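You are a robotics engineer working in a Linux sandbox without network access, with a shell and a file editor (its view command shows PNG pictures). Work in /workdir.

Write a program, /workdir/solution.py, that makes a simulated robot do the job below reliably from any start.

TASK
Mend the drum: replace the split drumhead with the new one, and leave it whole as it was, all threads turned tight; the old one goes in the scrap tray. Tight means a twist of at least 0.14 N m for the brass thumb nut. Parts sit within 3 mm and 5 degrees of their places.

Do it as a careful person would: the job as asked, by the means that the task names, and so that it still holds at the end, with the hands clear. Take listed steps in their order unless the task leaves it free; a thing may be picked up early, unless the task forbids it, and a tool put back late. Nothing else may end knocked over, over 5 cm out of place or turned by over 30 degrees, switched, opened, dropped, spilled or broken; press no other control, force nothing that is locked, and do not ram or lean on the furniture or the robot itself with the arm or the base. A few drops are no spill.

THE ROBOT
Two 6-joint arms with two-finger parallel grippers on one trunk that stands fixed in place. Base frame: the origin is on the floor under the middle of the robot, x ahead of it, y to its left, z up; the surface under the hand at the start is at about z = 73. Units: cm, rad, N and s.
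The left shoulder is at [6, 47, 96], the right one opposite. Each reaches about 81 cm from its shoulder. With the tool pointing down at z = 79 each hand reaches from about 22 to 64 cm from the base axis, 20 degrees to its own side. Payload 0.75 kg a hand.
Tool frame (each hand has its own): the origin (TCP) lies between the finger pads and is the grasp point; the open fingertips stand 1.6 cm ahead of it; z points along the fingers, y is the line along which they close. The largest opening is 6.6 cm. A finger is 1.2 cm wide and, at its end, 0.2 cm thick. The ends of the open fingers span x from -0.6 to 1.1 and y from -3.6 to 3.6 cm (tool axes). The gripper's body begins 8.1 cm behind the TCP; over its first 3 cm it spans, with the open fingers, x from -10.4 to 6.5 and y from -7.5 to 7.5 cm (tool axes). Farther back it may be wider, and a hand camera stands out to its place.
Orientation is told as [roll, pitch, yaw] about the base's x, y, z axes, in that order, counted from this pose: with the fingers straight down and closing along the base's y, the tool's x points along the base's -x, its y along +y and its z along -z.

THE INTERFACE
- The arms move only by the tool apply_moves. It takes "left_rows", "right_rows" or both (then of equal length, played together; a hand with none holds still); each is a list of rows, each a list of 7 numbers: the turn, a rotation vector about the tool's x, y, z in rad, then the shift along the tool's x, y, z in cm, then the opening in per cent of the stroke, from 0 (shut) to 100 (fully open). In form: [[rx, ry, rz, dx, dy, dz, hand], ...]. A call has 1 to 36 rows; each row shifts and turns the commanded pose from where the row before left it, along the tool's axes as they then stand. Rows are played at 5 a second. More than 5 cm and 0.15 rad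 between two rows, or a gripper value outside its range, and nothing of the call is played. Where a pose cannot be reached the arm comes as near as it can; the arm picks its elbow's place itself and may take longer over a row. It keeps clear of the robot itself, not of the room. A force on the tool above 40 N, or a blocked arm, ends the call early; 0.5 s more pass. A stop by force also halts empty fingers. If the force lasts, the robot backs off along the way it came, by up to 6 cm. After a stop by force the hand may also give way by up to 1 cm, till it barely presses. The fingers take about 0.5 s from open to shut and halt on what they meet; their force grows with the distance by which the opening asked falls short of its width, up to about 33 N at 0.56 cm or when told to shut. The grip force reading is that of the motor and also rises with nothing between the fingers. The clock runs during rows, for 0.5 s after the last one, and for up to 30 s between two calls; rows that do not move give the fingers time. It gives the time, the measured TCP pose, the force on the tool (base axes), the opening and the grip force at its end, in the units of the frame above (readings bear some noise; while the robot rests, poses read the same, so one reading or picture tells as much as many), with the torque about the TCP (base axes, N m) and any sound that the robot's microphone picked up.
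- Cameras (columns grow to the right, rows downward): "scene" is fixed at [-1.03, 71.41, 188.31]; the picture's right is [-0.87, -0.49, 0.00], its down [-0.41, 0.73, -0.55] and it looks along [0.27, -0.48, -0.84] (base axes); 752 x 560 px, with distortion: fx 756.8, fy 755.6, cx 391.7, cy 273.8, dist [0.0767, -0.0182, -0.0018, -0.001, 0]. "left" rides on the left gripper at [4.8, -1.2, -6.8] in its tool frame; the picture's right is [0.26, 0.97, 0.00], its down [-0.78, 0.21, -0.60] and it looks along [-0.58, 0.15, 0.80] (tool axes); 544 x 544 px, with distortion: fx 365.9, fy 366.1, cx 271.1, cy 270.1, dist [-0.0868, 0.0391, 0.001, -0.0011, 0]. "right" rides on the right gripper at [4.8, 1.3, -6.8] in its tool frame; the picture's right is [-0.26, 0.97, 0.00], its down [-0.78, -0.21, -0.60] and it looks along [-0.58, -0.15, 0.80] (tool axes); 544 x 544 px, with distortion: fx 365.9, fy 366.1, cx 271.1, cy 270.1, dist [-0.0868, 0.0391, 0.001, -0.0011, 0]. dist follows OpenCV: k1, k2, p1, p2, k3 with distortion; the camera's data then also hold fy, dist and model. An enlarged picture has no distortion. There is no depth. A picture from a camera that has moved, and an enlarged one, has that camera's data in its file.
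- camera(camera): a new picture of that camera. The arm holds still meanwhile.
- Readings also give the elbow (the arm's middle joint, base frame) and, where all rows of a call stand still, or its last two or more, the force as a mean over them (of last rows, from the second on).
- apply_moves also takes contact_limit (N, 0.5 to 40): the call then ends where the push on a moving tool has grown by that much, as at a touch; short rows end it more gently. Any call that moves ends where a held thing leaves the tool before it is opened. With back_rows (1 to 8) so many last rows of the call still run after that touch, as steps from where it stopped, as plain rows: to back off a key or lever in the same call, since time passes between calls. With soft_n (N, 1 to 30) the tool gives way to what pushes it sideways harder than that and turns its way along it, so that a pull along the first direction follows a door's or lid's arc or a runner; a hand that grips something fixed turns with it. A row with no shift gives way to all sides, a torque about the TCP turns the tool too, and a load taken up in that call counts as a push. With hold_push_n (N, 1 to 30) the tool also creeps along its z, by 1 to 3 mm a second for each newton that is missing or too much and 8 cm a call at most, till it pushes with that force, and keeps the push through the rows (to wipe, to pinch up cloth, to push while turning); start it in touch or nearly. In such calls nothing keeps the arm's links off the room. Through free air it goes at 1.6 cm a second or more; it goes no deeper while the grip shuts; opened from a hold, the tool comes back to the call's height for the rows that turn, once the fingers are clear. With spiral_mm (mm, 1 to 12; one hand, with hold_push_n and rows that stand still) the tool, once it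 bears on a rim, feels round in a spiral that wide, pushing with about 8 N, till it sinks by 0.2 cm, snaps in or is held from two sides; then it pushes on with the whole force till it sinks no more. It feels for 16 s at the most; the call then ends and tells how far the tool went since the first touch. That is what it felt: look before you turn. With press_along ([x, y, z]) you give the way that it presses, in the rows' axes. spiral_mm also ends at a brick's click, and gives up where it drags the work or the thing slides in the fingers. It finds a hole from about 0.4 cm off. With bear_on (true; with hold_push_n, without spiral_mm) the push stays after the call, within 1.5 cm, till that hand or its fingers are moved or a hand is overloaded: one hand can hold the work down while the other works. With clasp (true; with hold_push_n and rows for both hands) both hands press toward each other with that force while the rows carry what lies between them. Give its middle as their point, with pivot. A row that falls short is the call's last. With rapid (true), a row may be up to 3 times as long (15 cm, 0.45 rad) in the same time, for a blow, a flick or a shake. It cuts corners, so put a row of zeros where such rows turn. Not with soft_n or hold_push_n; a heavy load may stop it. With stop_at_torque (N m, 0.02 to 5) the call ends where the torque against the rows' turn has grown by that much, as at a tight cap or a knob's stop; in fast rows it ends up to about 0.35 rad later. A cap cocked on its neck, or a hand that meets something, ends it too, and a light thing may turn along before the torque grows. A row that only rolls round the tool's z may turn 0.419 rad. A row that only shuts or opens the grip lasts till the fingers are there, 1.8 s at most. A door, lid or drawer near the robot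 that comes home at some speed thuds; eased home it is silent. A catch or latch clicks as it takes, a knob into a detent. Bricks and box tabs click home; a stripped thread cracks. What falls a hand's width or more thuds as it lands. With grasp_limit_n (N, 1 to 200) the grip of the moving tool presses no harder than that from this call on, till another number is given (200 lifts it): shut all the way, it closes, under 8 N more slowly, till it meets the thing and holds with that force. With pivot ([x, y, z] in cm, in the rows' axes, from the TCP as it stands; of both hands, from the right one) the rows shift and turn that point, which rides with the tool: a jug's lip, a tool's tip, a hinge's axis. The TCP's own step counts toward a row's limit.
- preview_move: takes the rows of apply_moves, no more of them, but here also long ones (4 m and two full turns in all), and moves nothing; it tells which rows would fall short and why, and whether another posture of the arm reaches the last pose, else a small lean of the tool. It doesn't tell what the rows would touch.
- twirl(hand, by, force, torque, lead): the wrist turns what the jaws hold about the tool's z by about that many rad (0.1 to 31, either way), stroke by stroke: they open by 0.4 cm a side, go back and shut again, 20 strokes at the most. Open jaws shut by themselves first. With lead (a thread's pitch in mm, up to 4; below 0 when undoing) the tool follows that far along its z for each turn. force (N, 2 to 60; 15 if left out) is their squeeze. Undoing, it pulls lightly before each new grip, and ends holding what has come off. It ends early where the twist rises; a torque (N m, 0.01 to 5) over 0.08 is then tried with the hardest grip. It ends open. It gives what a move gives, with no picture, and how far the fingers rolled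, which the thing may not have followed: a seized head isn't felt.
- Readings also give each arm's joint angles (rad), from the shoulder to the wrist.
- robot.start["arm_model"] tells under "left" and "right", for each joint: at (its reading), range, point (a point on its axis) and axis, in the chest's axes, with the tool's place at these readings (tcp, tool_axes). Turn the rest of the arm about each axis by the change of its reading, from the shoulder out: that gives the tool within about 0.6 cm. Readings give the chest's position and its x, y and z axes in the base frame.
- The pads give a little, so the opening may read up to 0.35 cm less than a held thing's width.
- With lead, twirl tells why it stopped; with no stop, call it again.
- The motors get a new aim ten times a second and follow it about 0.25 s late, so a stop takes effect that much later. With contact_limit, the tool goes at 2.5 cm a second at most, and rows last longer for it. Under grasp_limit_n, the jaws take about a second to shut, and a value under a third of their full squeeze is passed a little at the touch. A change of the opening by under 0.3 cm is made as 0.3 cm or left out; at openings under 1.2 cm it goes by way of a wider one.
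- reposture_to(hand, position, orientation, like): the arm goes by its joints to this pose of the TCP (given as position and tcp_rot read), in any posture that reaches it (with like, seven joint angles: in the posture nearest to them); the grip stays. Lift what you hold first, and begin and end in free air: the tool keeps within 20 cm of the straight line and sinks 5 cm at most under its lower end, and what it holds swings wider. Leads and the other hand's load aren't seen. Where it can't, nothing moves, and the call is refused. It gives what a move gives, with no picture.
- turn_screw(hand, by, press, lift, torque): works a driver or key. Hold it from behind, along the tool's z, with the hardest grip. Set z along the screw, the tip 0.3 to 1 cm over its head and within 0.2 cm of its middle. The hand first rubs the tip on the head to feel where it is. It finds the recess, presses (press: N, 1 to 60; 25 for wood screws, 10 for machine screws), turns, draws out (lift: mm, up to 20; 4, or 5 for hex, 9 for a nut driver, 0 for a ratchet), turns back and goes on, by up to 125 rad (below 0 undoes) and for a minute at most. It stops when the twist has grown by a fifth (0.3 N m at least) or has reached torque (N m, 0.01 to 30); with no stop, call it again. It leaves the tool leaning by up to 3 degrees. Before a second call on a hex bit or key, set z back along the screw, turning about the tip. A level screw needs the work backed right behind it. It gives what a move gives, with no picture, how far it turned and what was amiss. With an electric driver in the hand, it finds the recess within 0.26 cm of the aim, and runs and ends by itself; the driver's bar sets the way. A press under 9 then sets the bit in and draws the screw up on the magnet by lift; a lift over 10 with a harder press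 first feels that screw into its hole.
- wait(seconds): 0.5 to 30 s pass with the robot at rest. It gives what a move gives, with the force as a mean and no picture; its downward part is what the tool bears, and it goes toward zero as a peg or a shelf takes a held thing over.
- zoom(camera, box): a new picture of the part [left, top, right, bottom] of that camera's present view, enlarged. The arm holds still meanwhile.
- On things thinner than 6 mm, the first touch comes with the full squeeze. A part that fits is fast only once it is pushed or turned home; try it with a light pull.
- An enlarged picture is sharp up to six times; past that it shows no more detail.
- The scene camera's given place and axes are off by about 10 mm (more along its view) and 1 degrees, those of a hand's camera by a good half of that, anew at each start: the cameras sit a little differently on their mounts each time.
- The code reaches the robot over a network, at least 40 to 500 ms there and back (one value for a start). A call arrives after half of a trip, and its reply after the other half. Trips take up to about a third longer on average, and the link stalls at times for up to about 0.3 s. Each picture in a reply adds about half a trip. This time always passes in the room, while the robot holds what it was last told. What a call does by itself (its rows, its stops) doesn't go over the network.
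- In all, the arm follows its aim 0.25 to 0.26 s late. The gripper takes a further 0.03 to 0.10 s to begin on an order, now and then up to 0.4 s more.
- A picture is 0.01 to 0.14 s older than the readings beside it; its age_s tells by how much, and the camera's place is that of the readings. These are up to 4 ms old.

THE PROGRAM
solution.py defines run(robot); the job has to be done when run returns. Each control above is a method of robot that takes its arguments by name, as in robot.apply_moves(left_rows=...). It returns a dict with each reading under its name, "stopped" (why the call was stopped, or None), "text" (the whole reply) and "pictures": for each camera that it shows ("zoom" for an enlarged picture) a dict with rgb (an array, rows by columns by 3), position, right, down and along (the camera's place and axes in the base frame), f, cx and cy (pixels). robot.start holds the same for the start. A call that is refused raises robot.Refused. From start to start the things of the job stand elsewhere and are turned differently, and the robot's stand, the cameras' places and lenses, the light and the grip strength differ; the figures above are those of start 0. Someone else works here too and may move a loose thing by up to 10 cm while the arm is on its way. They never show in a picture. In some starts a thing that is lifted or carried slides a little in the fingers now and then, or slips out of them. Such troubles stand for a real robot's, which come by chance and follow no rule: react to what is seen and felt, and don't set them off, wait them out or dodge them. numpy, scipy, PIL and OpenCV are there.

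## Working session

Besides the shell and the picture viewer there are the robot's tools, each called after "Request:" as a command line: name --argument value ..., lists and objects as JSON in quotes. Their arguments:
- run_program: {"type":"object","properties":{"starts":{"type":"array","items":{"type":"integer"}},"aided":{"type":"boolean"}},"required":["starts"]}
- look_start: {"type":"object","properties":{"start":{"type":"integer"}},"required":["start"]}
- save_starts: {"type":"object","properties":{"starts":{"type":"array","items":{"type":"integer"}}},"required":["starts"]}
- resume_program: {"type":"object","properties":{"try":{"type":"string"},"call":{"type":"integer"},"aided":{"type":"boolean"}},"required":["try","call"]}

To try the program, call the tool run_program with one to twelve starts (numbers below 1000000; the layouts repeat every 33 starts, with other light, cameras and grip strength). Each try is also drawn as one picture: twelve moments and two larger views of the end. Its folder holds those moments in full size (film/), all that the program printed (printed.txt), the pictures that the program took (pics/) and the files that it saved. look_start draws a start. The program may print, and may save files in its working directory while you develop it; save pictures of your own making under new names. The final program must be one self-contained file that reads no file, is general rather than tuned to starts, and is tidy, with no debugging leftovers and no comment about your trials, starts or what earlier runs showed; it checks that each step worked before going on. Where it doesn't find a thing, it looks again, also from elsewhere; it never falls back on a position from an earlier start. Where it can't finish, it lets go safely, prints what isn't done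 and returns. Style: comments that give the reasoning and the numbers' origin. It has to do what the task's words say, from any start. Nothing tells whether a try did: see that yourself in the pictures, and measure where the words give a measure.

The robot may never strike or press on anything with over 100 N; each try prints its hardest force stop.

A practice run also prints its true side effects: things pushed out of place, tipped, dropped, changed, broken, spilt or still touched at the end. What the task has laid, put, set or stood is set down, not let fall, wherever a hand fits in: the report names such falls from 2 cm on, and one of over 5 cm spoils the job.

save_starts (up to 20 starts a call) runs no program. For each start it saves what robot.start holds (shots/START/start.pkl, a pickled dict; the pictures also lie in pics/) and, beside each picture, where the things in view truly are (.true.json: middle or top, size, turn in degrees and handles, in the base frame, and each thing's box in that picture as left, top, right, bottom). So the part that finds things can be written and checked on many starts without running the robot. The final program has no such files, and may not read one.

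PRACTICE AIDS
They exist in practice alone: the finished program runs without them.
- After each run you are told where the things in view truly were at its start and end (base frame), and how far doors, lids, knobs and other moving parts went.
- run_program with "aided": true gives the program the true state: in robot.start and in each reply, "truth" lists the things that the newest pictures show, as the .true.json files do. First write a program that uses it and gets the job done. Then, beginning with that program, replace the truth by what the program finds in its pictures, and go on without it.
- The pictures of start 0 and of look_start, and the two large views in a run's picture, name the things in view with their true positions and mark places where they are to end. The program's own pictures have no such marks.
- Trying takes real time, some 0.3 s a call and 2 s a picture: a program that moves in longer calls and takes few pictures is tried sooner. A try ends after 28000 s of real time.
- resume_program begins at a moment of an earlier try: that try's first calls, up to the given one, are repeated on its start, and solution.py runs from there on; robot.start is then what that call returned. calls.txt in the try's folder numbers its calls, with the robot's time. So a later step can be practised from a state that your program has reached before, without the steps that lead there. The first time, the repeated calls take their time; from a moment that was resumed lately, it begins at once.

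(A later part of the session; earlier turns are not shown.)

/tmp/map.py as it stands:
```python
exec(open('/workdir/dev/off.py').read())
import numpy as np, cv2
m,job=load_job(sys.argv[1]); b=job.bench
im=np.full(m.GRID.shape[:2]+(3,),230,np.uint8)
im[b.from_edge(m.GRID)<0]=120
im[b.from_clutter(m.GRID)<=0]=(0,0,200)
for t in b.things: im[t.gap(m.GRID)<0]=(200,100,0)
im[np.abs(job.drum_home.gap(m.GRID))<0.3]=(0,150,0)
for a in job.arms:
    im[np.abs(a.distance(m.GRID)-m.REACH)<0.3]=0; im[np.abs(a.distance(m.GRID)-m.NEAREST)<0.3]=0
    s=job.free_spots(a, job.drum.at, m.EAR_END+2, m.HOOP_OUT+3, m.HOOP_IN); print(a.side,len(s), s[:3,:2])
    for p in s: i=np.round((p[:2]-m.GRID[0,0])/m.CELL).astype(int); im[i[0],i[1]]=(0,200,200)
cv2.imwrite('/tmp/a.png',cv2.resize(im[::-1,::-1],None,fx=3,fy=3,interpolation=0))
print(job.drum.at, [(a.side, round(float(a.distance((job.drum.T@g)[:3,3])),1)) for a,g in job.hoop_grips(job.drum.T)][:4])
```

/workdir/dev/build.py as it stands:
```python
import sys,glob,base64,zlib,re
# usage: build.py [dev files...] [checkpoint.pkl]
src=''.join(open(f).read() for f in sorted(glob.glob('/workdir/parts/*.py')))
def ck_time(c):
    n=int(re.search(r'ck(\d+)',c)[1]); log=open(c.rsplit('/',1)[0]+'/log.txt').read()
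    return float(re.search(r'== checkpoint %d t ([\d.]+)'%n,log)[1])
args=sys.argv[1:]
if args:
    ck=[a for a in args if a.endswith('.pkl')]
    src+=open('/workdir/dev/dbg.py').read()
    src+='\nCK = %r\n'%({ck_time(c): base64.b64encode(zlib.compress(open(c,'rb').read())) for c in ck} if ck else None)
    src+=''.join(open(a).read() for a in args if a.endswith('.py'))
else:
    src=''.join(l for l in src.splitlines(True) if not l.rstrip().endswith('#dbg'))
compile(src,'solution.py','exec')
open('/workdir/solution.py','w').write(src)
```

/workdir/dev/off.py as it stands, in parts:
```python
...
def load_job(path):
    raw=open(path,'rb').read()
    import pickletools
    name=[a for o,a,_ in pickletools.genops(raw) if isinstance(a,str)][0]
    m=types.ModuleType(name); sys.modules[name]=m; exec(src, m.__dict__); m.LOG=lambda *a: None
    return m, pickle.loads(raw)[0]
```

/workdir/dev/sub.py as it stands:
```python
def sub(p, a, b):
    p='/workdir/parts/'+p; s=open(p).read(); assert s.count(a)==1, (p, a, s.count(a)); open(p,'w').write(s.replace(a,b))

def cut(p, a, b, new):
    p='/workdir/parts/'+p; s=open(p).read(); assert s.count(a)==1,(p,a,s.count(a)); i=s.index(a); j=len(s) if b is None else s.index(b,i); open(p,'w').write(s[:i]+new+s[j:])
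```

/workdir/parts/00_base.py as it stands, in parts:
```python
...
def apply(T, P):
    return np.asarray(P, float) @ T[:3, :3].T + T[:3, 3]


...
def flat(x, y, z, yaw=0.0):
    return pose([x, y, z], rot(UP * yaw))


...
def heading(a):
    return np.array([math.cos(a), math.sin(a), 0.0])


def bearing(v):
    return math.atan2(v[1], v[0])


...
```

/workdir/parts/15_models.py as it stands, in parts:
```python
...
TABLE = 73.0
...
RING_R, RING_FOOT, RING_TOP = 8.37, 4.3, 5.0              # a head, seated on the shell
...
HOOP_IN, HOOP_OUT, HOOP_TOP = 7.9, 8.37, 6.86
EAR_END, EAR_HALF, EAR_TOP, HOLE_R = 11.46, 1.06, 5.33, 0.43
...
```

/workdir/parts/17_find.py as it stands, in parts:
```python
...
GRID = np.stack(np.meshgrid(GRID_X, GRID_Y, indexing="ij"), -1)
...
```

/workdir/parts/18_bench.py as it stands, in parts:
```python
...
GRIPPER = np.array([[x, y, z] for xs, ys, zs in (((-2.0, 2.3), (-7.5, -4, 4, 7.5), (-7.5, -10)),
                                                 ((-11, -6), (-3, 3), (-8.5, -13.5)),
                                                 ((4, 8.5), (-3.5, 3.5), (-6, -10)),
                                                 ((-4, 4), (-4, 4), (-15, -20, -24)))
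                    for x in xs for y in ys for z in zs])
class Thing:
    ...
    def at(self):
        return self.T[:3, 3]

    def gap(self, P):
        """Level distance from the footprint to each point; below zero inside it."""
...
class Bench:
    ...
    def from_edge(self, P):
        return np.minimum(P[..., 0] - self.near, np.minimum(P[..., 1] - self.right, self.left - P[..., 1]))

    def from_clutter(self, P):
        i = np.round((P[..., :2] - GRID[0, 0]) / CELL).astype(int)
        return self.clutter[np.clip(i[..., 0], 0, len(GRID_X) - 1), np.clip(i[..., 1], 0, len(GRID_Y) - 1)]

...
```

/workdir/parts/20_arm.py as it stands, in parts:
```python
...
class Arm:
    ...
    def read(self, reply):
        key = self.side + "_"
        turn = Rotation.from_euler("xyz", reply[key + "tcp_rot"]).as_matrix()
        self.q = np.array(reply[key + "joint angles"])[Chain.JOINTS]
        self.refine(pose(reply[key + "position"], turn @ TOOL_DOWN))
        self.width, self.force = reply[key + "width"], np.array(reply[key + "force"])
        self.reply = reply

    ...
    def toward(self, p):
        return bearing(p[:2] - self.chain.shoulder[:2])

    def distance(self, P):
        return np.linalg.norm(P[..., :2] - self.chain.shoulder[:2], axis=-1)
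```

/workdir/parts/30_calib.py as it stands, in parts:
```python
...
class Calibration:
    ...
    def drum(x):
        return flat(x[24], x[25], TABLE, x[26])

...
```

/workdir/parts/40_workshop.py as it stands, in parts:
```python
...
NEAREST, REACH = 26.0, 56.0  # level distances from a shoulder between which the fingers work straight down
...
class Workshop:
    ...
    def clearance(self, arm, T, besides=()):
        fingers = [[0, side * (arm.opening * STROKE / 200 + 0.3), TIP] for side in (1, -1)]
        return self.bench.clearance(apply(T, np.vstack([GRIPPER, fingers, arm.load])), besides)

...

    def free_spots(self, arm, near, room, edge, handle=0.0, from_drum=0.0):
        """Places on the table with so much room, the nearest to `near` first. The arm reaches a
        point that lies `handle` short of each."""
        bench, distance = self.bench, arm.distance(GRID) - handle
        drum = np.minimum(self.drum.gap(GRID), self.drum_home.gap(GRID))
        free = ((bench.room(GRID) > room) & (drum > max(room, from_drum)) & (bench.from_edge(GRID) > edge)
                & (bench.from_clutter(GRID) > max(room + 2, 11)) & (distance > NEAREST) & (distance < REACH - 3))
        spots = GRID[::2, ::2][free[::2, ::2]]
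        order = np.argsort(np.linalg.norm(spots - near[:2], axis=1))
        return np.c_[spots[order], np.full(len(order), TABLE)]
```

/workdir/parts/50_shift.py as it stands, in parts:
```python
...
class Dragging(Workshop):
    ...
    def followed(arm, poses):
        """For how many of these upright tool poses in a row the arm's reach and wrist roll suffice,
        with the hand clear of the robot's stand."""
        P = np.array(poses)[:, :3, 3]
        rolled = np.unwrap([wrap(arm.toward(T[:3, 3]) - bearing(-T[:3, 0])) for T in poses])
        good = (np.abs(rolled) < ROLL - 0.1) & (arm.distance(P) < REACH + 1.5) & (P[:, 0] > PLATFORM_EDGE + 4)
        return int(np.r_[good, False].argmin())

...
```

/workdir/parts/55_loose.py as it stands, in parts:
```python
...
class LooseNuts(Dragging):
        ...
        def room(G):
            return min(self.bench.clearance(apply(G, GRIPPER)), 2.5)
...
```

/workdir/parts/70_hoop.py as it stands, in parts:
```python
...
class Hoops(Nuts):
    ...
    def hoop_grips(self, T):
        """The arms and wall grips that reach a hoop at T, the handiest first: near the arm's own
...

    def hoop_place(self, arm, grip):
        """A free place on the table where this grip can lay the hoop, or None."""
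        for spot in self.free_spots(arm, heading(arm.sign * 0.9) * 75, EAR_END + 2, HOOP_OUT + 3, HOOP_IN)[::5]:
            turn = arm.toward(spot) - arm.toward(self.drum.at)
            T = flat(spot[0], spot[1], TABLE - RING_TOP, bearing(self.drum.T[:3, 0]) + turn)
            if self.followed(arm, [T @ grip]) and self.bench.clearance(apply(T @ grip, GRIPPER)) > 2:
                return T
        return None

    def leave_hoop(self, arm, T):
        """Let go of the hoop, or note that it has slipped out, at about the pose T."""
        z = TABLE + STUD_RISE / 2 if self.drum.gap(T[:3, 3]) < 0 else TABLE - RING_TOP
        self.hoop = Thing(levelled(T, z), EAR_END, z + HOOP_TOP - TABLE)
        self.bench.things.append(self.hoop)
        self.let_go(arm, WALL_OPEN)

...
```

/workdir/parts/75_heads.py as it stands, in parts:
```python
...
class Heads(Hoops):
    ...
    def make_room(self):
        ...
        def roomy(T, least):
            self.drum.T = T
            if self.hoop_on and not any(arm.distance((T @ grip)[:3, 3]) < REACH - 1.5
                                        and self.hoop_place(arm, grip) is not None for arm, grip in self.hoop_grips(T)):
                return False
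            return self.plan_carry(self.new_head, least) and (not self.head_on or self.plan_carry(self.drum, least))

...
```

```bash
cd /workdir; cat parts/18_bench.py; cat parts/55_loose.py; cat parts/60_nuts.py | head -120
```

```text
# ---------------------------------------------------------------- room on the table

PLATFORM_EDGE, PLATFORM_TOP = 19.5, 83.5  # the robot's own stand
CLUTTER_TOP = 100.0                       # whatever is not part of the job is taken to be this tall

# Corners of the gripper's rail, motor housing, camera and wrist (tool frame).
GRIPPER = np.array([[x, y, z] for xs, ys, zs in (((-2.0, 2.3), (-7.5, -4, 4, 7.5), (-7.5, -10)),
                                                 ((-11, -6), (-3, 3), (-8.5, -13.5)),
                                                 ((4, 8.5), (-3.5, 3.5), (-6, -10)),
                                                 ((-4, 4), (-4, 4), (-15, -20, -24)))
                    for x in xs for y in ys for z in zs])


class Thing:
    """Something that stands on the table: its pose, its footprint and its height."""

    def __init__(self, T, half, top, square=False):
        self.T, self.half, self.top, self.square = T, half, top, square

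    @property
    def at(self):
        return self.T[:3, 3]

    def gap(self, P):
        """Level distance from the footprint to each point; below zero inside it."""
        o = (P[..., :2] - self.at[:2]) @ self.T[:2, :2]
        if not self.square:
            return np.linalg.norm(o, axis=-1) - self.half
        o = np.abs(o) - self.half
        return np.linalg.norm(np.maximum(o, 0), axis=-1) + np.minimum(o.max(-1), 0)


class Bench:
    """The table's edges, the things of the job, and the clutter that has to be left alone."""

    def __init__(self, bare, things):
        self.things = things
        for thing in things:
            bare = bare | (thing.gap(GRID) < 3.5)  # with the strip that it hides from the cameras
        _, labels, stats, _ = cv2.connectedComponentsWithStats(
            cv2.morphologyEx(bare.astype(np.uint8), cv2.MORPH_OPEN, np.ones((9, 9))))
        top = labels == 1 + stats[1:, cv2.CC_STAT_AREA].argmax()
        # Floor of the table's colour makes bulges, so each edge is taken where most of it lies.
        columns = top[:, top.sum(0) > 40]
        self.near = max(GRID_X[int(np.percentile(columns.argmax(0), 75))], PLATFORM_EDGE + 1.5)
        rows = top[(GRID_X > self.near + 3) & (GRID_X < self.near + 35)]
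        self.right = GRID_Y[int(np.percentile(rows.argmax(1), 80))]
        self.left = GRID_Y[-1 - int(np.percentile(rows[:, ::-1].argmax(1), 80))]
        clutter = ~bare & (self.from_edge(GRID) > 4)
        clutter = cv2.morphologyEx(clutter.astype(np.uint8), cv2.MORPH_OPEN, np.ones((4, 4)))
        self.clutter = cv2.distanceTransform(1 - clutter, cv2.DIST_L2, 5) * CELL

    def from_edge(self, P):
        return np.minimum(P[..., 0] - self.near, np.minimum(P[..., 1] - self.right, self.left - P[..., 1]))

    def from_clutter(self, P):
        i = np.round((P[..., :2] - GRID[0, 0]) / CELL).astype(int)
        return self.clutter[np.clip(i[..., 0], 0, len(GRID_X) - 1), np.clip(i[..., 1], 0, len(GRID_Y) - 1)]

    def room(self, P, besides=()):
        """Level distance from each point to the nearest thing or clutter."""
        return np.min([self.from_clutter(P)] + [t.gap(P) for t in self.things if t not in besides], 0)

    def clearance(self, P, besides=()):
        """How far the nearest of the points stays from everything, over it or beside it."""
        z = P[:, 2]
        gaps = [z - TABLE, np.maximum(P[:, 0] - PLATFORM_EDGE, z - PLATFORM_TOP),
                np.maximum(self.from_clutter(P), z - CLUTTER_TOP)]
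        gaps += [np.maximum(t.gap(P), z - TABLE - t.top) for t in self.things if t not in besides]
        return float(np.min(gaps))


# ---------------------------------------------------------------- nuts off their studs

NUT_OPEN = 3.1                                     # clears the nut's head by half a centimetre
KNURL = (NECK_H + NUT_H) / 2                       # the middle of a nut's head
NUT_GRIP = TIP + 0.85                              # how far the TCP stands over a held nut's foot
LIES_AT = (1.22, math.pi / 2)                      # a fallen nut rests on neck and head, or on its head
LEAN = 0.7                                         # the hand's body then just clears the table
NUT_PARTS = [np.array([heading(a) * r + UP * z for a in np.arange(16) * math.pi / 8 for z in zs])
             for r, zs in ((NECK_R, (0, NECK_H)), (NUT_R, (NECK_H, NUT_H - 0.05)))]


def holds_nut(arm):
    return 1.85 < arm.width < 2.3


def nut_corners(T):
    return apply(T, np.vstack(NUT_PARTS))


def resting(p, tilt, yaw):
    """The pose of a nut that is tilted toward yaw and rests with its head's middle over p."""
    T = pose(R=rot(UP * yaw) @ rot([0, tilt, 0])) @ pose(-UP * KNURL)
    return shifted(T, p - UP * nut_corners(T)[:, 2].min())


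def leaning(nut, yaw, lean, turn, depth=0.5):
    """The tool pose that leans toward yaw and has the nut's head so far behind its fingertips."""
    R = rot(UP * yaw) @ rot([0, lean, 0]) @ rot(UP * turn) @ TOOL_DOWN
    return pose(apply(nut, UP * KNURL), R) @ pose([-PAD_MIDDLE, 0, depth - TIP])


def overlap(shot, patch, T):
    """Shift the nut at T level until its silhouette lies on the patch; returns the share that
    the two have in common, and the pose."""
    def middle(mask):
        m = cv2.moments(mask, True)
        return shot.on_plane(np.array([m["m10"], m["m01"]]) / (m["m00"] + 1e-9), apply(T, UP * KNURL)[2])[0]

    T = shifted(T, middle(patch) - apply(T, UP * KNURL))
    for _ in range(2):
        drawn = shot.covered(*(apply(T, part) for part in NUT_PARTS)) & (shot.hidden == 0)
        T = shifted(T, (middle(patch) - middle(drawn)) * drawn.any())
    return (drawn & patch).sum() / (drawn | patch).sum(), T


class LooseNuts(Dragging):

    def __init__(self, robot):
        super().__init__(robot)
        self.parked = {}  # the nuts that stand on the table, by their studs

    @staticmethod
    def close_on_nut(arm, foot, force):
        """Shut the fingers on the nut whose foot is at that place; they centre it between them.
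        They open again where they meet something else."""
        arm.nut = apply(inv(arm.T), foot) * [1, 0, 1]
        arm.hand(0, force)
        if holds_nut(arm):
            return True
        arm.hand(NUT_OPEN)
        return False

    @staticmethod
    def see_held_nut(arm, shot):
        """Measure where the held nut sits, in a shot with the fingers not masked. False where it is
        gone, cannot be made out, or has slid to the edge of the pads."""
        if not holds_nut(arm):
            arm.load = NOTHING
            return False
        fits = []
        for slid in (0.0, 1.0):
            nut = arm.T @ pose(arm.nut + UP * slid, TOOL_DOWN)
            found = search_edges([shot], NUT, nut, lattice((0.5, 0.04), (0.12, 0.04), (0.6, 0.04)))
            fits.append(fit_edges([shot], NUT, found, [0.5, 0.5, 0.5, 0.002, 0.002, 1e-4], (6, 4, 4)))
        fit = fits[fits[1].share > fits[0].share + 0.05]
        keep(shot, 'held', (NUT, fit.T)); LOG('held', [round(f.share, 2) for f in fits], fit.count, arm.nut, '->', apply(inv(arm.T), fit.T[:3, 3]))  #dbg
        if fit.share > 0.6:
            arm.nut = apply(inv(arm.T), fit.T[:3, 3])
        arm.load = nut_corners(pose(arm.nut, TOOL_DOWN))
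        return fit.share > 0.7 and abs(arm.nut[0] - PAD_MIDDLE) < 0.55 and arm.nut[2] < NUT_GRIP + 0.5

    def set_nut_down(self, arm, G):
        """The nut stands on a narrow neck and falls if the hand strains against it, so it is
        barely let touch, and the fingers open slowly."""
        arm.move(shifted(G, UP * 0.7), step=1.0)
        arm.move(shifted(G, -UP * 0.05), step=0.2)
        if arm.T[2, 3] > G[2, 3] + 0.15:
            arm.sink(arm.T[2, 3] - G[2, 3])
        LOG('set down', arm.T[:3, 3] - G[:3, 3], arm.force)  #dbg
        arm.wrist([[0.0] * 6 + [100 * width / STROKE] for width in (2.5, 2.5, 2.5, NUT_OPEN)])
        self.let_go(arm, NUT_OPEN)

    def upright_grip(self, arm, p):
        """The upright tool pose for a nut standing at p that leaves the hand most room, and that room."""
        def room(G):
            return min(self.bench.clearance(apply(G, GRIPPER)), 2.5)
        G = max((arm.upright(p + UP * NUT_GRIP, r) for r in (0, 0.8, -0.8, 1.6, -1.6, 2.4, -2.4)), key=room)
        return G, room(G)

    def note_parked(self, k, nut):
        self.parked[k], nut.top = nut, NUT_H + 1  # the least touch fells it
        self.bench.things.append(nut)

    def park_nut(self, arm, k):
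        """Stand the held nut, which is stud k's, at this arm's end of the table, out of the work's way."""
        end = np.array([self.bench.near + 12, (self.bench.left if arm.sign > 0 else self.bench.right) - 14 * arm.sign])
        grips = (self.upright_grip(arm, spot) for spot in self.free_spots(arm, end, 4.2, 8.5, from_drum=9))
        G = next((G for G, room in grips if room > 1.5), None)
        if G is None:
            raise Trouble("there is no room on the table for a nut")
        self.go(arm, arm.posture(shifted(G, UP * 3)))
        self.see_held_nut(arm, arm.picture())
        if holds_nut(arm):
            nut = Thing(flat(G[0, 3], G[1, 3], TABLE), NUT_R, NUT_H)
            self.set_nut_down(arm, arm.plumb(nut.at) @ pose(-arm.nut))
            if self.close_look(arm.look(), nut, NUT, enough=0.75) is not None:
                LOG('stood', nut.at, near_truth(arm.robot, 'nut', nut.T))  #dbg
                self.note_parked(k, nut)
                return
        self.retrieve(k, arm.T[:3, 3])

    def fetch_nut(self, arm, k):
        """Pick stud k's nut off the table. Where that fails, it is left standing for another try."""
        nut = self.parked.pop(k)
        self.go(arm, arm.posture(shifted(self.upright_grip(arm, nut.at)[0], UP * 3.5)), NUT_OPEN)
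        self.bench.things.remove(nut)
        if self.close_look(arm.look(), nut, NUT, enough=0.75) is not None:
            G = arm.plumb(nut.at + UP * NUT_GRIP)
            arm.move(shifted(G, UP * 1.8), step=1.0)
            arm.settle(shifted(G, UP * 1.8), (0.25, 0.25, 0.5), tries=3)
            arm.move(G, step=0.6)
            T = self.close_look(arm.look(), nut, NUT, step=0.06, rise=0.15)
            if T is not None:
                arm.settle(arm.plumb(T[:3, 3] + UP * NUT_GRIP) @ pose([-0.14, 0, 0]), (0.08, 0.15, 0.17))
                self.close_on_nut(arm, T[:3, 3], HARD)
            arm.rise(3)
            LOG('fetched', arm.width, near_truth(arm.robot, 'nut', arm.T))  #dbg
            if self.see_held_nut(arm, arm.picture()):
                return True
        if holds_nut(arm):
            self.park_nut(arm, k)
        else:
            self.retrieve(k, nut.at)
        return False

    def strays(self, shot):
        """The patches in the shot that are nuts, but none of those accounted for; each with the
        place under it, on the table or on the drum's skin."""
        known = [nut.at for nut in self.parked.values()]
        known += [apply(self.drum.T, stud(k) + UP * (EAR_TOP + lift)) for k, lift in self.nuts.items()]
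        rest = NUT_PARTS[0] * [REST_R / NECK_R, REST_R / NECK_R, REST_TOP / NECK_H] + [*self.new_head.at[:2], TABLE]
        explained = shot.covered(rest, *(p + NUT_PARTS[1] for p in known))  # the wooden rest has their colour
        for patch in brass_patches(shot):
            if (patch & explained).sum() > 0.15 * patch.sum():
                continue
            share, T = overlap(shot, patch, flat(0, 0, TABLE + SKIN))
            if norm((T[:3, 3] - self.drum.at)[:2]) > HOOP_IN:
                share, T = overlap(shot, patch, flat(0, 0, TABLE))
            p = T[:3, 3]
            if share > 0.55 and self.bench.from_clutter(p) > 0 and min(a.distance(p) for a in self.arms) < REACH + 12:
                yield p, patch

    def spot_nut(self, near):
        """Look about `near`, then in wider and wider rings, for a stray nut; returns its place."""
        self.locate(self.drum, self.drum_shape, "drum")
        near = np.r_[near[:2], TABLE]
        rings = [near + heading(2 * math.pi * i / n) * r for r, n in ((0, 1), (14, 4), (30, 8)) for i in range(n)]
        for target in (p for p in rings if self.bench.from_edge(p) > -5):
            for arm in sorted(self.arms, key=lambda a: a.distance(target)):
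                shot = self.view(arm, target, 36)
                places = [] if shot is None else [p for p, _ in self.strays(shot)]
                if shot is not None: keep(shot, 'spot'); LOG('spot', target, places)  #dbg
                if places:
                    return min(places, key=lambda p: norm(p - near))
        raise Trouble("a nut has got lost")

    def see_nut(self, p):
        """How the stray nut at p rests, from two sides close by: its tilt, yaw and place, or None."""
        arm, views = min(self.arms, key=lambda a: a.distance(p)), []
        for yaw in (0.8, -0.8, 0.0, 1.6, -1.6):
            shots = (self.view(arm, p + UP, distance, yaw) for distance in (16, 21))
            shot = next((shot for shot in shots if shot is not None), None)
            found = [] if shot is None else [(q, patch) for q, patch in self.strays(shot) if norm(q - p) < 2.5]
            if found:
                p, patch = min(found, key=lambda f: norm(f[0] - p))
                views.append((shot, patch))
                keep(shot, 'stray')  #dbg
            if len(views) == 2:
                break
        else:
            return None
        options = []
        for tilt, yaw in [(0, 0), (math.pi, 0)] + [(t, y) for t in LIES_AT for y in np.arange(48) * math.pi / 24]:
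            shares, poses = zip(*(overlap(shot, patch, resting(p, tilt, yaw)) for shot, patch in views))
            A, B = (apply(T, UP * KNURL)[:2] for T in poses)
            options.append((sum(shares) - 0.1 * norm(A - B), tilt, yaw, (*(A + B) / 2, p[2])))
        LOG('see nut', [np.round(o[:3], 2) for o in options[:2]], np.round(max(options)[:3], 2), np.round(max(options)[3], 2), near_truth(arm.robot, 'nut', pose(p)))  #dbg
        _, tilt, yaw, p = max(options)
        return tilt, yaw, np.array(p)

    def way_down(self, arm, G):
        """The posture 5 cm over the tool pose G, or None where the hand has no room or reach there."""
        if self.bench.clearance(apply(G, GRIPPER)) < 0.6:
            return None
        return arm.through([shifted(G, UP * 5), G])

    def stray_grips(self, tilt, yaw, p):
        """The ways to grip a stray nut: first across its head, those ahead that allow most righting;
        for a lying one last from any side, which does only for laying it elsewhere."""
        def sides(arm):
            return arm.toward(p) + math.pi + np.array([0, 0.8, -0.8, 1.6, -1.6])

        arms = sorted(self.arms, key=lambda a: a.distance(p))
        leans = LEAN * np.array([1, 0.5, 0, -0.5, -1] if tilt else [0, 0.5, 1])
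        options = [(arm, toward, lean) for lean in leans for arm in arms
                   for toward in ([yaw] if tilt in LIES_AT else sides(arm))]
        options += [(arm, toward, lean) for lean in (0, LEAN / 2, LEAN) for arm in arms for toward in sides(arm)]
        for arm, toward, lean in options:
            for turn in (0, math.pi):
                G = leaning(resting(p, tilt, yaw), toward, lean, turn)
                tips = apply(G, [[PAD_MIDDLE, side * 2.2, TIP] for side in (1, -1)])
                if (p[2] > TABLE + 1 or self.bench.room(tips).min() > 0) and self.way_down(arm, G) is not None:
                    yield arm, toward, lean, turn

    def right_nut(self, tilt, yaw, p):
        """Take a stray nut with the hand leaning one way and set it down in the open with the hand
        leaning the other way. From within 0.36 rad of upright it rocks onto its foot; where that
        cannot be reached, it is laid so that it can next time. Returns where it is then."""
        arm, toward, lean, turn = next(self.stray_grips(tilt, yaw, p), [None] * 4)
        if arm is None:
            if self.drum.gap(p) > 8:
                raise Trouble("a stray nut cannot be gripped")
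            self.shift_drum(shifted(self.drum.T, unit((self.drum.at - p) * [1, 1, 0]) * 6))
            return p
        nut = resting(p, tilt, yaw)
        self.go(arm, self.way_down(arm, leaning(nut, toward, lean, turn)), 3.6)
        shot = arm.look()
        for q, patch in self.strays(shot):
            if norm(q - p) < 1.5:
                nut = overlap(shot, patch, nut)[1]
        depth = 0.5 if tilt < math.pi else 0.3 - 0.45 * abs(lean)  # an upturned nut's head lies on the table
        G = leaning(nut, toward, lean, turn, depth)
        arm.move(shifted(G, UP * 1.5), step=1.0)
        arm.move(G, step=0.4)
        arm.settle(G, (0.2, 0.3, 0.2), point=UP * TIP)
        if arm.hand(0, HARD) < NECK_R:
            arm.hand(NUT_OPEN)
        arm.rise(3)
        LOG('stray grip', arm.side, tilt, yaw, toward, lean, turn, arm.width, near_truth(arm.robot, 'nut', arm.T))  #dbg
        if arm.opening or arm.width < NECK_R:
            return p
        arm.load = nut_corners(inv(G) @ nut)
        least = max(tilt - lean - LEAN, 0.0)
        new_tilt = least if tilt not in LIES_AT or (toward == yaw and least < 0.25) else tilt
        for spot in self.free_spots(arm, arm.chain.shoulder + heading(0) * 36, 7, 7, from_drum=9)[::7]:
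            for toward in arm.toward(spot) + np.array([1.57, -1.57, 2.4, -2.4]):
                G = leaning(resting(spot, new_tilt, toward), toward, lean + new_tilt - tilt, turn, depth)
                later = [leaning(resting(spot, math.pi / 2, toward + a), toward + a, LEAN, 0) for a in (-0.2, 0.2)]
                if all(self.way_down(arm, T) is not None for T in [G] + (later if new_tilt > 0.25 else [])):
                    self.go(arm, self.way_down(arm, G))
                    LOG('stray carried', arm.width)  #dbg
                    if arm.width < NECK_R:
                        arm.load = NOTHING
                        return (p + spot) / 2
                    self.set_nut_down(arm, G)
                    LOG('stray set', spot, new_tilt)  #dbg
                    return spot
        raise Trouble("there is no room on the table for a nut")

    def retrieve(self, k, near):
        """Find stud k's nut, which has slipped, fallen or been moved, and get it to stand in reach."""
        LOG('!! retrieve', k, near)  #dbg
        for arm in self.arms:
            arm.load = NOTHING
        for _ in range(7):
            near = self.spot_nut(near)
            rest = self.see_nut(near)
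            if rest is None:
                continue
            tilt, _, p = rest
            if (tilt == 0 and p[2] < TABLE + 1 and self.bench.room(p) > 2.5
                    and any(a.distance(p) < REACH - 1 and self.upright_grip(a, p)[1] > 1 for a in self.arms)):
                self.note_parked(k, Thing(flat(*p), NUT_R, NUT_H))
                return
            near = self.right_nut(*rest)
        raise Trouble("a stray nut could not be stood up")


# ---------------------------------------------------------------- taking the nuts off

PITCH = 0.1      # cm a turn, measured
THREAD = 0.6     # a nut is free once it has risen about this far
OVER_EAR = 1.45  # fingertips over the ear while they turn a nut: about level with the hoop's rim


class Nuts(LooseNuts):

    def see_ear(self, k, shot, step=0.1, swing=0.17):
        """The pose of the ear's top at stud k as this hand's camera tells it, or None."""
        T = self.close_look(shot, self.drum, self.drum_shape, stud(k), swing, step)
        return None if T is None else T @ pose(stud(k) + UP * EAR_TOP)

    def over_stud(self, arm, k, rolled):
        """Take the hand over stud k, check the drum with the camera facing it, and roll the wrist.
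        Returns the ear's pose, or None where the stud is out of reach."""
        for _ in range(3):
            p = apply(self.drum.T, stud(k) + UP * (EAR_TOP + 5 + TIP))
            if arm.distance(p) > REACH + 1:
                return None
            facing = np.clip(wrap(arm.toward(p) - bearing(self.drum.at - p)), -ROLL, ROLL)
            self.go(arm, arm.posture(arm.upright(p, facing)), NUT_OPEN)
            ear = self.see_ear(k, arm.look())
            if ear is not None:
                arm.roll(rolled - arm.rolled)
                return ear
            self.locate(self.drum, self.drum_shape, "drum", arm)
        raise Trouble("a stud is not to be seen from close by")

    def turning_pose(self, arm, k, ear):
        """The pads taper, and at their tips they reach only 1 mm to the far side of the roll axis.
        So the lower the nut, the more it is taken toward the pads' middle; the drum then just
        rides along in a small circle."""
        aside = max(0.0, 0.22 - 0.36 * self.nuts[k])
        return arm.plumb(ear[:3, 3] + UP * (OVER_EAR + TIP)) @ pose([-aside, 0, 0])

    def straddle(self, arm, k, rolled):
        """Bring the open fingers down about the nut on stud k; False where it is out of reach."""
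        ear = self.over_stud(arm, k, rolled)
        if ear is None:
            return False
        G = self.turning_pose(arm, k, ear)
        arm.move(shifted(G, UP * 1.8), step=1.5)
        arm.settle(shifted(G, UP * 1.8), (0.25, 0.25, 0.5), tries=3)
        arm.move(G, step=0.6)
        return True

    def gauge_nut(self, arm, k):
        """From beside the nut, measure how high it stands on its stud. Returns the ear's pose, or
        None where the drum or the nut is not as expected."""
        shot = arm.look()
        ear = self.see_ear(k, shot, 0.06, 0.33)
        if ear is None:
            return None
        nut = search_edges([shot], NUT, ear @ pose(UP * self.nuts[k]), lattice(None, None, (0.5, 0.02)))
        fit = fit_edges([shot], NUT, nut, [0.01, 0.01, 0.3, 0.002, 0.002, 1e-4], (6, 4))
        LOG('   nut', k, round(fit.share, 2), fit.count, 'lift', round((inv(ear) @ fit.T)[2, 3], 3), 'in tool', (inv(arm.T) @ fit.T)[:3, 3], near_truth(arm.robot, 'nut', fit.T), brief(arm.robot, 'shell')[9:])  #dbg
        if fit.share < 0.55:
            return None
        self.nuts[k] = (inv(ear) @ fit.T)[2, 3]
        return ear

    def pinch_nut(self, arm, k, ear, force):
        """With the open fingers about the nut: centre them on it and shut them."""
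        arm.settle(self.turning_pose(arm, k, ear), (0.12, 0.25, 0.17))
        return self.close_on_nut(arm, ear[:3, 3] + UP * self.nuts[k], force)

    @staticmethod
    def wind_back(arm, rolled):
        arm.hand(NUT_OPEN)
        arm.roll(rolled - arm.rolled)

    def nut_is_fast(self, arm, k):
        """A light pull on the gripped nut: while its thread holds, the drum tips about its far edge,
        and the hand goes down again. A free nut stays lifted. None where it is not clear which."""
        before, low = arm.look(), arm.T
        drum = self.close_look(before, self.drum, self.drum_shape, stud(k), 0.17, 0.06)
        if drum is None:
            return None
        shape, ear = drum_shape({j: self.nuts[j] for j in self.nuts if j != k}, True, True), stud(k) + UP * EAR_TOP
        patch = apply(drum @ flat(*ear, k * math.pi / 3), lattice((2.0, 0.05), (1.5, 0.05))[:, :3])
        for lift in (1.2, 0.6, 0.6):  # the joints' friction may swallow 0.8 of the first
            arm.rise(lift, 0.25)
            shot, step = arm.look(), arm.T[:3, 3] - low[:3, 3]
            shot.hide(nut_corners(arm.T @ pose(arm.nut, TOOL_DOWN)))
            tip = rot(heading(k * math.pi / 3 - math.pi / 2) * step[2] / (STUD_CIRCLE + SHELL_R))
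            # The outline alone can slip onto the hoop's next edge, so the ear's own looks count too.
            standing, tipped = (match([shot], shape, T, rise=0.12, step=0.1).share + likeness(before, patch, shot, Q)
                                for T, Q in ((drum, patch), (shifted(drum @ pose(ear, tip) @ pose(-ear), step),
                                                             apply(arm.T @ inv(low), patch))))
            keep(shot, 'pull', (shape, drum)); LOG('pull', step, 'shares', round(standing, 2), round(tipped, 2), arm.width, near_truth(arm.robot, 'nut', arm.T), brief(arm.robot, 'shell'))  #dbg
            if step[2] > 0.55 and standing > tipped + 0.2 and holds_nut(arm):
                return False
            if step[2] > 0.55 and tipped > standing + 0.2 or step[2] > 1.6:
                break
        arm.move(low, step=0.25)
        if arm.T[2, 3] > low[2, 3] + 0.15:
            arm.sink(arm.T[2, 3] - low[2, 3] + 0.2)
        LOG('back down', arm.T[2, 3] - low[2, 3])  #dbg
        return True if tipped > standing + 0.1 else None

    def loosen(self, arm, k):
        """Break the gripped nut loose. Its twist is about what the drum's friction on the table
        holds, so the turn is a jerk, which adds the drum's inertia."""
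        for _ in range(3):
            before = self.drum.T
            arm.roll(-0.4)
            if self.see_ear(k, arm.look(), swing=0.49) is None:
                return False
            LOG('   break', round(bearing((inv(before) @ self.drum.T)[:3, 0]), 3), brief(arm.robot, 'shell'))  #dbg
            if bearing((inv(before) @ self.drum.T)[:3, 0]) < 0.15:
                return holds_nut(arm)
        return False

    def unscrew(self, arm, k):
        """With the open fingers about the nut: turn it off its stud and lift it."""
        counted = max(self.nuts[k], 0.0)  # how high the turns alone have brought it
```

```bash
cd /workdir; cat parts/00_base.py | sed -n 1,143p; cat dev/off.py; python3 /tmp/map.py runs/067_start92/ck0517.pkl
```

```text
"""Mend a drum with two soft arms and their hand cameras.

The six thumb nuts come off and are stood on the table, the hoop is laid aside, the split head goes
into the scrap tray and the new one onto the shell; then hoop and nuts go back, the nuts are
tightened in rounds, and the drum is put back where it stood.

Things are found by fitting their outlines to the edges in a picture. The arms are first calibrated
on the drum itself, and every grip is aimed anew from close by. Units: cm, rad, N; a pose is a 4 x 4
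matrix in the base frame unless told otherwise.
"""

import math

import cv2
import numpy as np
from scipy.optimize import least_squares
from scipy.spatial.transform import Rotation

UP = np.array([0.0, 0.0, 1.0])
TOOL_DOWN = np.diag([-1.0, 1.0, -1.0])  # tool axes at roll = pitch = yaw = 0
STROKE = 6.6                            # largest opening, cm


def rot(v):
    """Rotation matrix of a rotation vector."""
    return cv2.Rodrigues(np.asarray(v, float))[0]


def rotvec(R):
    return Rotation.from_matrix(R).as_rotvec()


def pose(p=(0, 0, 0), R=None):
    T = np.eye(4)
    T[:3, 3] = p
    if R is not None:
        T[:3, :3] = R
    return T


def inv(T):
    return pose(-T[:3, :3].T @ T[:3, 3], T[:3, :3].T)


def apply(T, P):
    return np.asarray(P, float) @ T[:3, :3].T + T[:3, 3]


def twist(x):
    """Small pose change from six numbers: shift, then rotation vector."""
    return pose(x[:3], rot(x[3:6]))


def untwist(T):
    return np.r_[T[:3, 3], rotvec(T[:3, :3])]


def shifted(T, d):
    return pose(T[:3, 3] + d, T[:3, :3])


def blend(A, B, t):
    """The pose a fraction t of the straight way from A to B."""
    turn = rotvec(A[:3, :3].T @ B[:3, :3])
    return pose(A[:3, 3] + t * (B[:3, 3] - A[:3, 3]), A[:3, :3] @ rot(t * turn))


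def flat(x, y, z, yaw=0.0):
    return pose([x, y, z], rot(UP * yaw))


def levelled(T, z):
    return flat(T[0, 3], T[1, 3], z, bearing(T[:3, 0]))


def lean_of(T):
    """The angle between a pose's z axis and the vertical."""
    return math.acos(min(1.0, abs(T[2, 2])))


def downward(p, yaw):
    """Tool pose with the fingers straight down; the camera then looks toward yaw."""
    return pose(p, rot(UP * yaw) @ TOOL_DOWN)


def heading(a):
    return np.array([math.cos(a), math.sin(a), 0.0])


def bearing(v):
    return math.atan2(v[1], v[0])


def wrap(a, period=2 * math.pi):
    return (a + period / 2) % period - period / 2


def norm(v):
    return float(np.linalg.norm(v))


def unit(v):
    return v / (np.linalg.norm(v, axis=-1, keepdims=True) + 1e-12)


class Chain:
    """Kinematics of one arm from the robot's own arm model."""

    JOINTS = [0, 1, 3, 4, 5, 6]  # the model's third joint is a dummy

    def __init__(self, model, chest):
        j = self.JOINTS
        self.rest = np.array(model["at"])[j]
        self.points = np.array(model["point"])[j] + chest
        self.axes = unit(np.array(model["axis"])[j])
        self.limits = np.array(model["range"])[j]
        self.tool = pose(np.array(model["tcp"]) + chest,
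                         Rotation.from_matrix(np.array(model["tool_axes"]).T).as_matrix())
        self.shoulder = self.points[1]

    def forward(self, q):
        """Tool pose and Jacobian (base axes) at joint angles q."""
        R, t = np.eye(3), np.zeros(3)
        axes, points = np.empty((6, 3)), np.empty((6, 3))
        for i in range(6):
            axes[i], points[i] = R @ self.axes[i], R @ self.points[i] + t
            R = R @ rot(self.axes[i] * (q[i] - self.rest[i]))
            t = points[i] - R @ self.points[i]
        T = pose(t, R) @ self.tool
        return T, np.vstack([np.cross(axes, T[:3, 3] - points).T, axes.T])

    def inverse(self, T, q):
        """Joint angles near q for the tool pose T, or None."""
        q = np.array(q, float)
        for _ in range(40):
            now, J = self.forward(q)
            e = np.r_[T[:3, 3] - now[:3, 3], 20 * rotvec(T[:3, :3] @ now[:3, :3].T)]
            if norm(e) < 2e-3:
                return q
            J[3:] *= 20
            d = np.linalg.solve(J.T @ J + 1e-2 * np.eye(6), J.T @ e)
            q += d * min(1.0, 0.4 / np.abs(d).max())
        return None
import sys, pickle, types
src=open('/workdir/solution.py').read()
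src=src[:src.index("CK = ")] if "CK = " in src else src
import glob
def load_job(path):
    raw=open(path,'rb').read()
    import pickletools
    name=[a for o,a,_ in pickletools.genops(raw) if isinstance(a,str)][0]
    m=types.ModuleType(name); sys.modules[name]=m; exec(src, m.__dict__); m.LOG=lambda *a: None
    return m, pickle.loads(raw)[0]
left 47 [[65. 41.]
 [62. 42.]
 [66. 41.]]
right 0 []
[ 42.656 -27.097  73.   ] [('right', 36.0), ('right', 33.6), ('right', 37.8), ('right', 35.5)]
```

```bash
cd /workdir; cp -r parts /tmp/parts_bak9; cat > /tmp/e1.py <<'EOF'
exec(open('/workdir/dev/sub.py').read())
sub('40_workshop.py', '''    def free_spots(self, arm, near, room, edge, handle=0.0, from_drum=0.0):
        """Places on the table with so much room, the nearest to `near` first. The arm reaches a
        point that lies `handle` short of each."""
''', '''    def free_spots(self, arm, near, room, edge, handle=0.0, from_drum=-np.inf):
        """Places on the table with so much room, the nearest to `near` first. The arm reaches a
        point that lies `handle` short of each; `from_drum` also counts from where the drum first stood."""
''')
sub('40_workshop.py', '(drum > max(room, from_drum))', '(drum > from_drum)')
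cut('70_hoop.py', '    def hoop_place(self, arm, grip):', '    def leave_hoop(', '''    def hoop_place(self, arm, grip, spares=(2, 1)):
        """A free place on the table where this grip can lay the hoop, with room to spare, or None."""
        own_side = heading(arm.sign * 0.9) * 75
        for spare in spares:
            for spot in self.free_spots(arm, own_side, EAR_END + spare, HOOP_OUT + 1 + spare, HOOP_IN)[::5]:
                turn = arm.toward(spot) - arm.toward(self.drum.at)
                T = flat(spot[0], spot[1], TABLE - RING_TOP, bearing(self.drum.T[:3, 0]) + turn)
                if self.followed(arm, [T @ grip]) and self.bench.clearance(apply(T @ grip, GRIPPER)) > 2:
                    return T
        return None

''')
sub('75_heads.py', '''            if self.hoop_on and not any(arm.distance((T @ grip)[:3, 3]) < REACH - 1.5
                                        and self.hoop_place(arm, grip) is not None for arm, grip in self.hoop_grips(T)):
                return False
''', '''            grips = ((arm, grip) for arm, grip in self.hoop_grips(T) if arm.distance((T @ grip)[:3, 3]) < REACH - 1.5)
            if self.hoop_on and all(self.hoop_place(arm, grip, spares=(2.5,)) is None for arm, grip in grips):
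                return False
''')
EOF
python3 /tmp/e1.py; grep -n "free_spots" parts/*.py; python3 dev/build.py dev/none.py; cat dev/r1.py; python3 /tmp/map.py runs/067_start92/ck0517.pkl; grep -c . runs/067_start92/log.txt; grep -n "STEP\|####" runs/067_start92/log.txt; ls runs/06[5-7]*/ -d | wc -l
```

```text
parts/40_workshop.py:225:    def free_spots(self, arm, near, room, edge, handle=0.0, from_drum=-np.inf):
parts/55_loose.py:109:        grips = (self.upright_grip(arm, spot) for spot in self.free_spots(arm, end, 4.2, 8.5, from_drum=9))
parts/55_loose.py:257:        for spot in self.free_spots(arm, arm.chain.shoulder + heading(0) * 36, 7, 7, from_drum=9)[::7]:
parts/70_hoop.py:29:            for spot in self.free_spots(arm, own_side, EAR_END + spare, HOOP_OUT + 1 + spare, HOOP_IN)[::5]:
parts/90_run.py:20:            for spot in self.free_spots(arm, middle, size + 3, size + 2, size)[::5]:


def run(robot):
    job = restore(robot); robot = job.arms[0].robot
    try:
        job.seat_new_head()
        job.fit_hoop()
    except Trouble as t:
        print('TROUBLE', t)
    LOG('END', brief(robot, 'hoop', 'new', 'shell'))
left 47 [[65. 41.]
 [62. 42.]
 [66. 41.]]
right 0 []
[ 42.656 -27.097  73.   ] [('right', 36.0), ('right', 33.6), ('right', 37.8), ('right', 35.5)]
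294
1:######## look over the table 0
31:== checkpoint 70 t 142.9 STEP look over the table
32:######## take the nuts off 142.9
33:#### nut 4 right 142.9
73:#### nut 5 right 269.0
113:#### nut 3 right 388.2
166:#### nut 2 right 516.8
205:#### nut 0 right 626.4
244:#### nut 1 right 745.3
283:== checkpoint 517 t 860.4 STEP take the nuts off
284:######## make room for the hands 860.4
288:== checkpoint 519 t 863.9 STEP make room for the hands
289:######## lift the hoop off 863.9
25
```

```bash
cd /workdir; cat > /tmp/m2.py <<'EOF'
exec(open('/workdir/dev/off.py').read())
import numpy as np, cv2
m,job=load_job(sys.argv[1]); b=job.bench
print(m.EAR_END, m.HOOP_OUT, m.HOOP_IN, m.TRAY_HALF, [(t.at[:2].round(0), t.half) for t in b.things])
for a in job.arms:
    for sp in (2.5,2,1,0.5):
        s=job.free_spots(a, job.drum.at, m.EAR_END+sp, m.HOOP_OUT+1+sp, m.HOOP_IN); print(a.side,sp,len(s), s[:3,:2].tolist())
a=job.arms[1]
im=np.full(m.GRID.shape[:2]+(3,),230,np.uint8)
im[b.room(m.GRID)<m.EAR_END+1]=(230,200,170)
im[b.from_clutter(m.GRID)<m.EAR_END+3]=(170,170,240)
im[b.from_edge(m.GRID)<m.HOOP_OUT+2]=170
im[b.from_edge(m.GRID)<0]=120
im[b.from_clutter(m.GRID)<=0]=(0,0,200)
for t in b.things: im[t.gap(m.GRID)<0]=(200,100,0)
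im[np.abs(job.drum_home.gap(m.GRID))<0.3]=(0,150,0)
for a in job.arms:
    im[np.abs(a.distance(m.GRID)-m.HOOP_IN-m.REACH+3)<0.3]=0
cv2.imwrite('/tmp/a.png',cv2.resize(im[::-1,::-1],None,fx=3,fy=3,interpolation=0))
EOF
python3 /tmp/m2.py runs/067_start92/ck0517.pkl
```

```text
11.46 8.37 7.9 11.0 [(array([ 43., -27.]), 11.46), (array([ 48., -48.]), 8.37), (array([53., 19.]), 11.0), (array([ 44., -71.]), 1.09), (array([ 42., -76.]), 1.09), (array([ 49., -73.]), 1.09), (array([ 42., -66.]), 1.09), (array([ 48., -67.]), 1.09), (array([ 53., -69.]), 1.09)]
left 2.5 27 [[66.0, 41.0], [64.0, 42.0], [65.0, 42.0]]
left 2 47 [[65.0, 41.0], [62.0, 42.0], [66.0, 41.0]]
left 1 90 [[66.0, 39.0], [64.0, 40.0], [65.0, 40.0]]
left 0.5 106 [[42.0, -2.0], [65.0, 39.0], [66.0, 39.0]]
right 2.5 0 []
right 2 0 []
right 1 5 [[43.0, -3.0], [44.0, -3.0], [65.0, -60.0]]
right 0.5 17 [[47.0, -4.0], [48.0, -4.0], [43.0, -3.0]]
```

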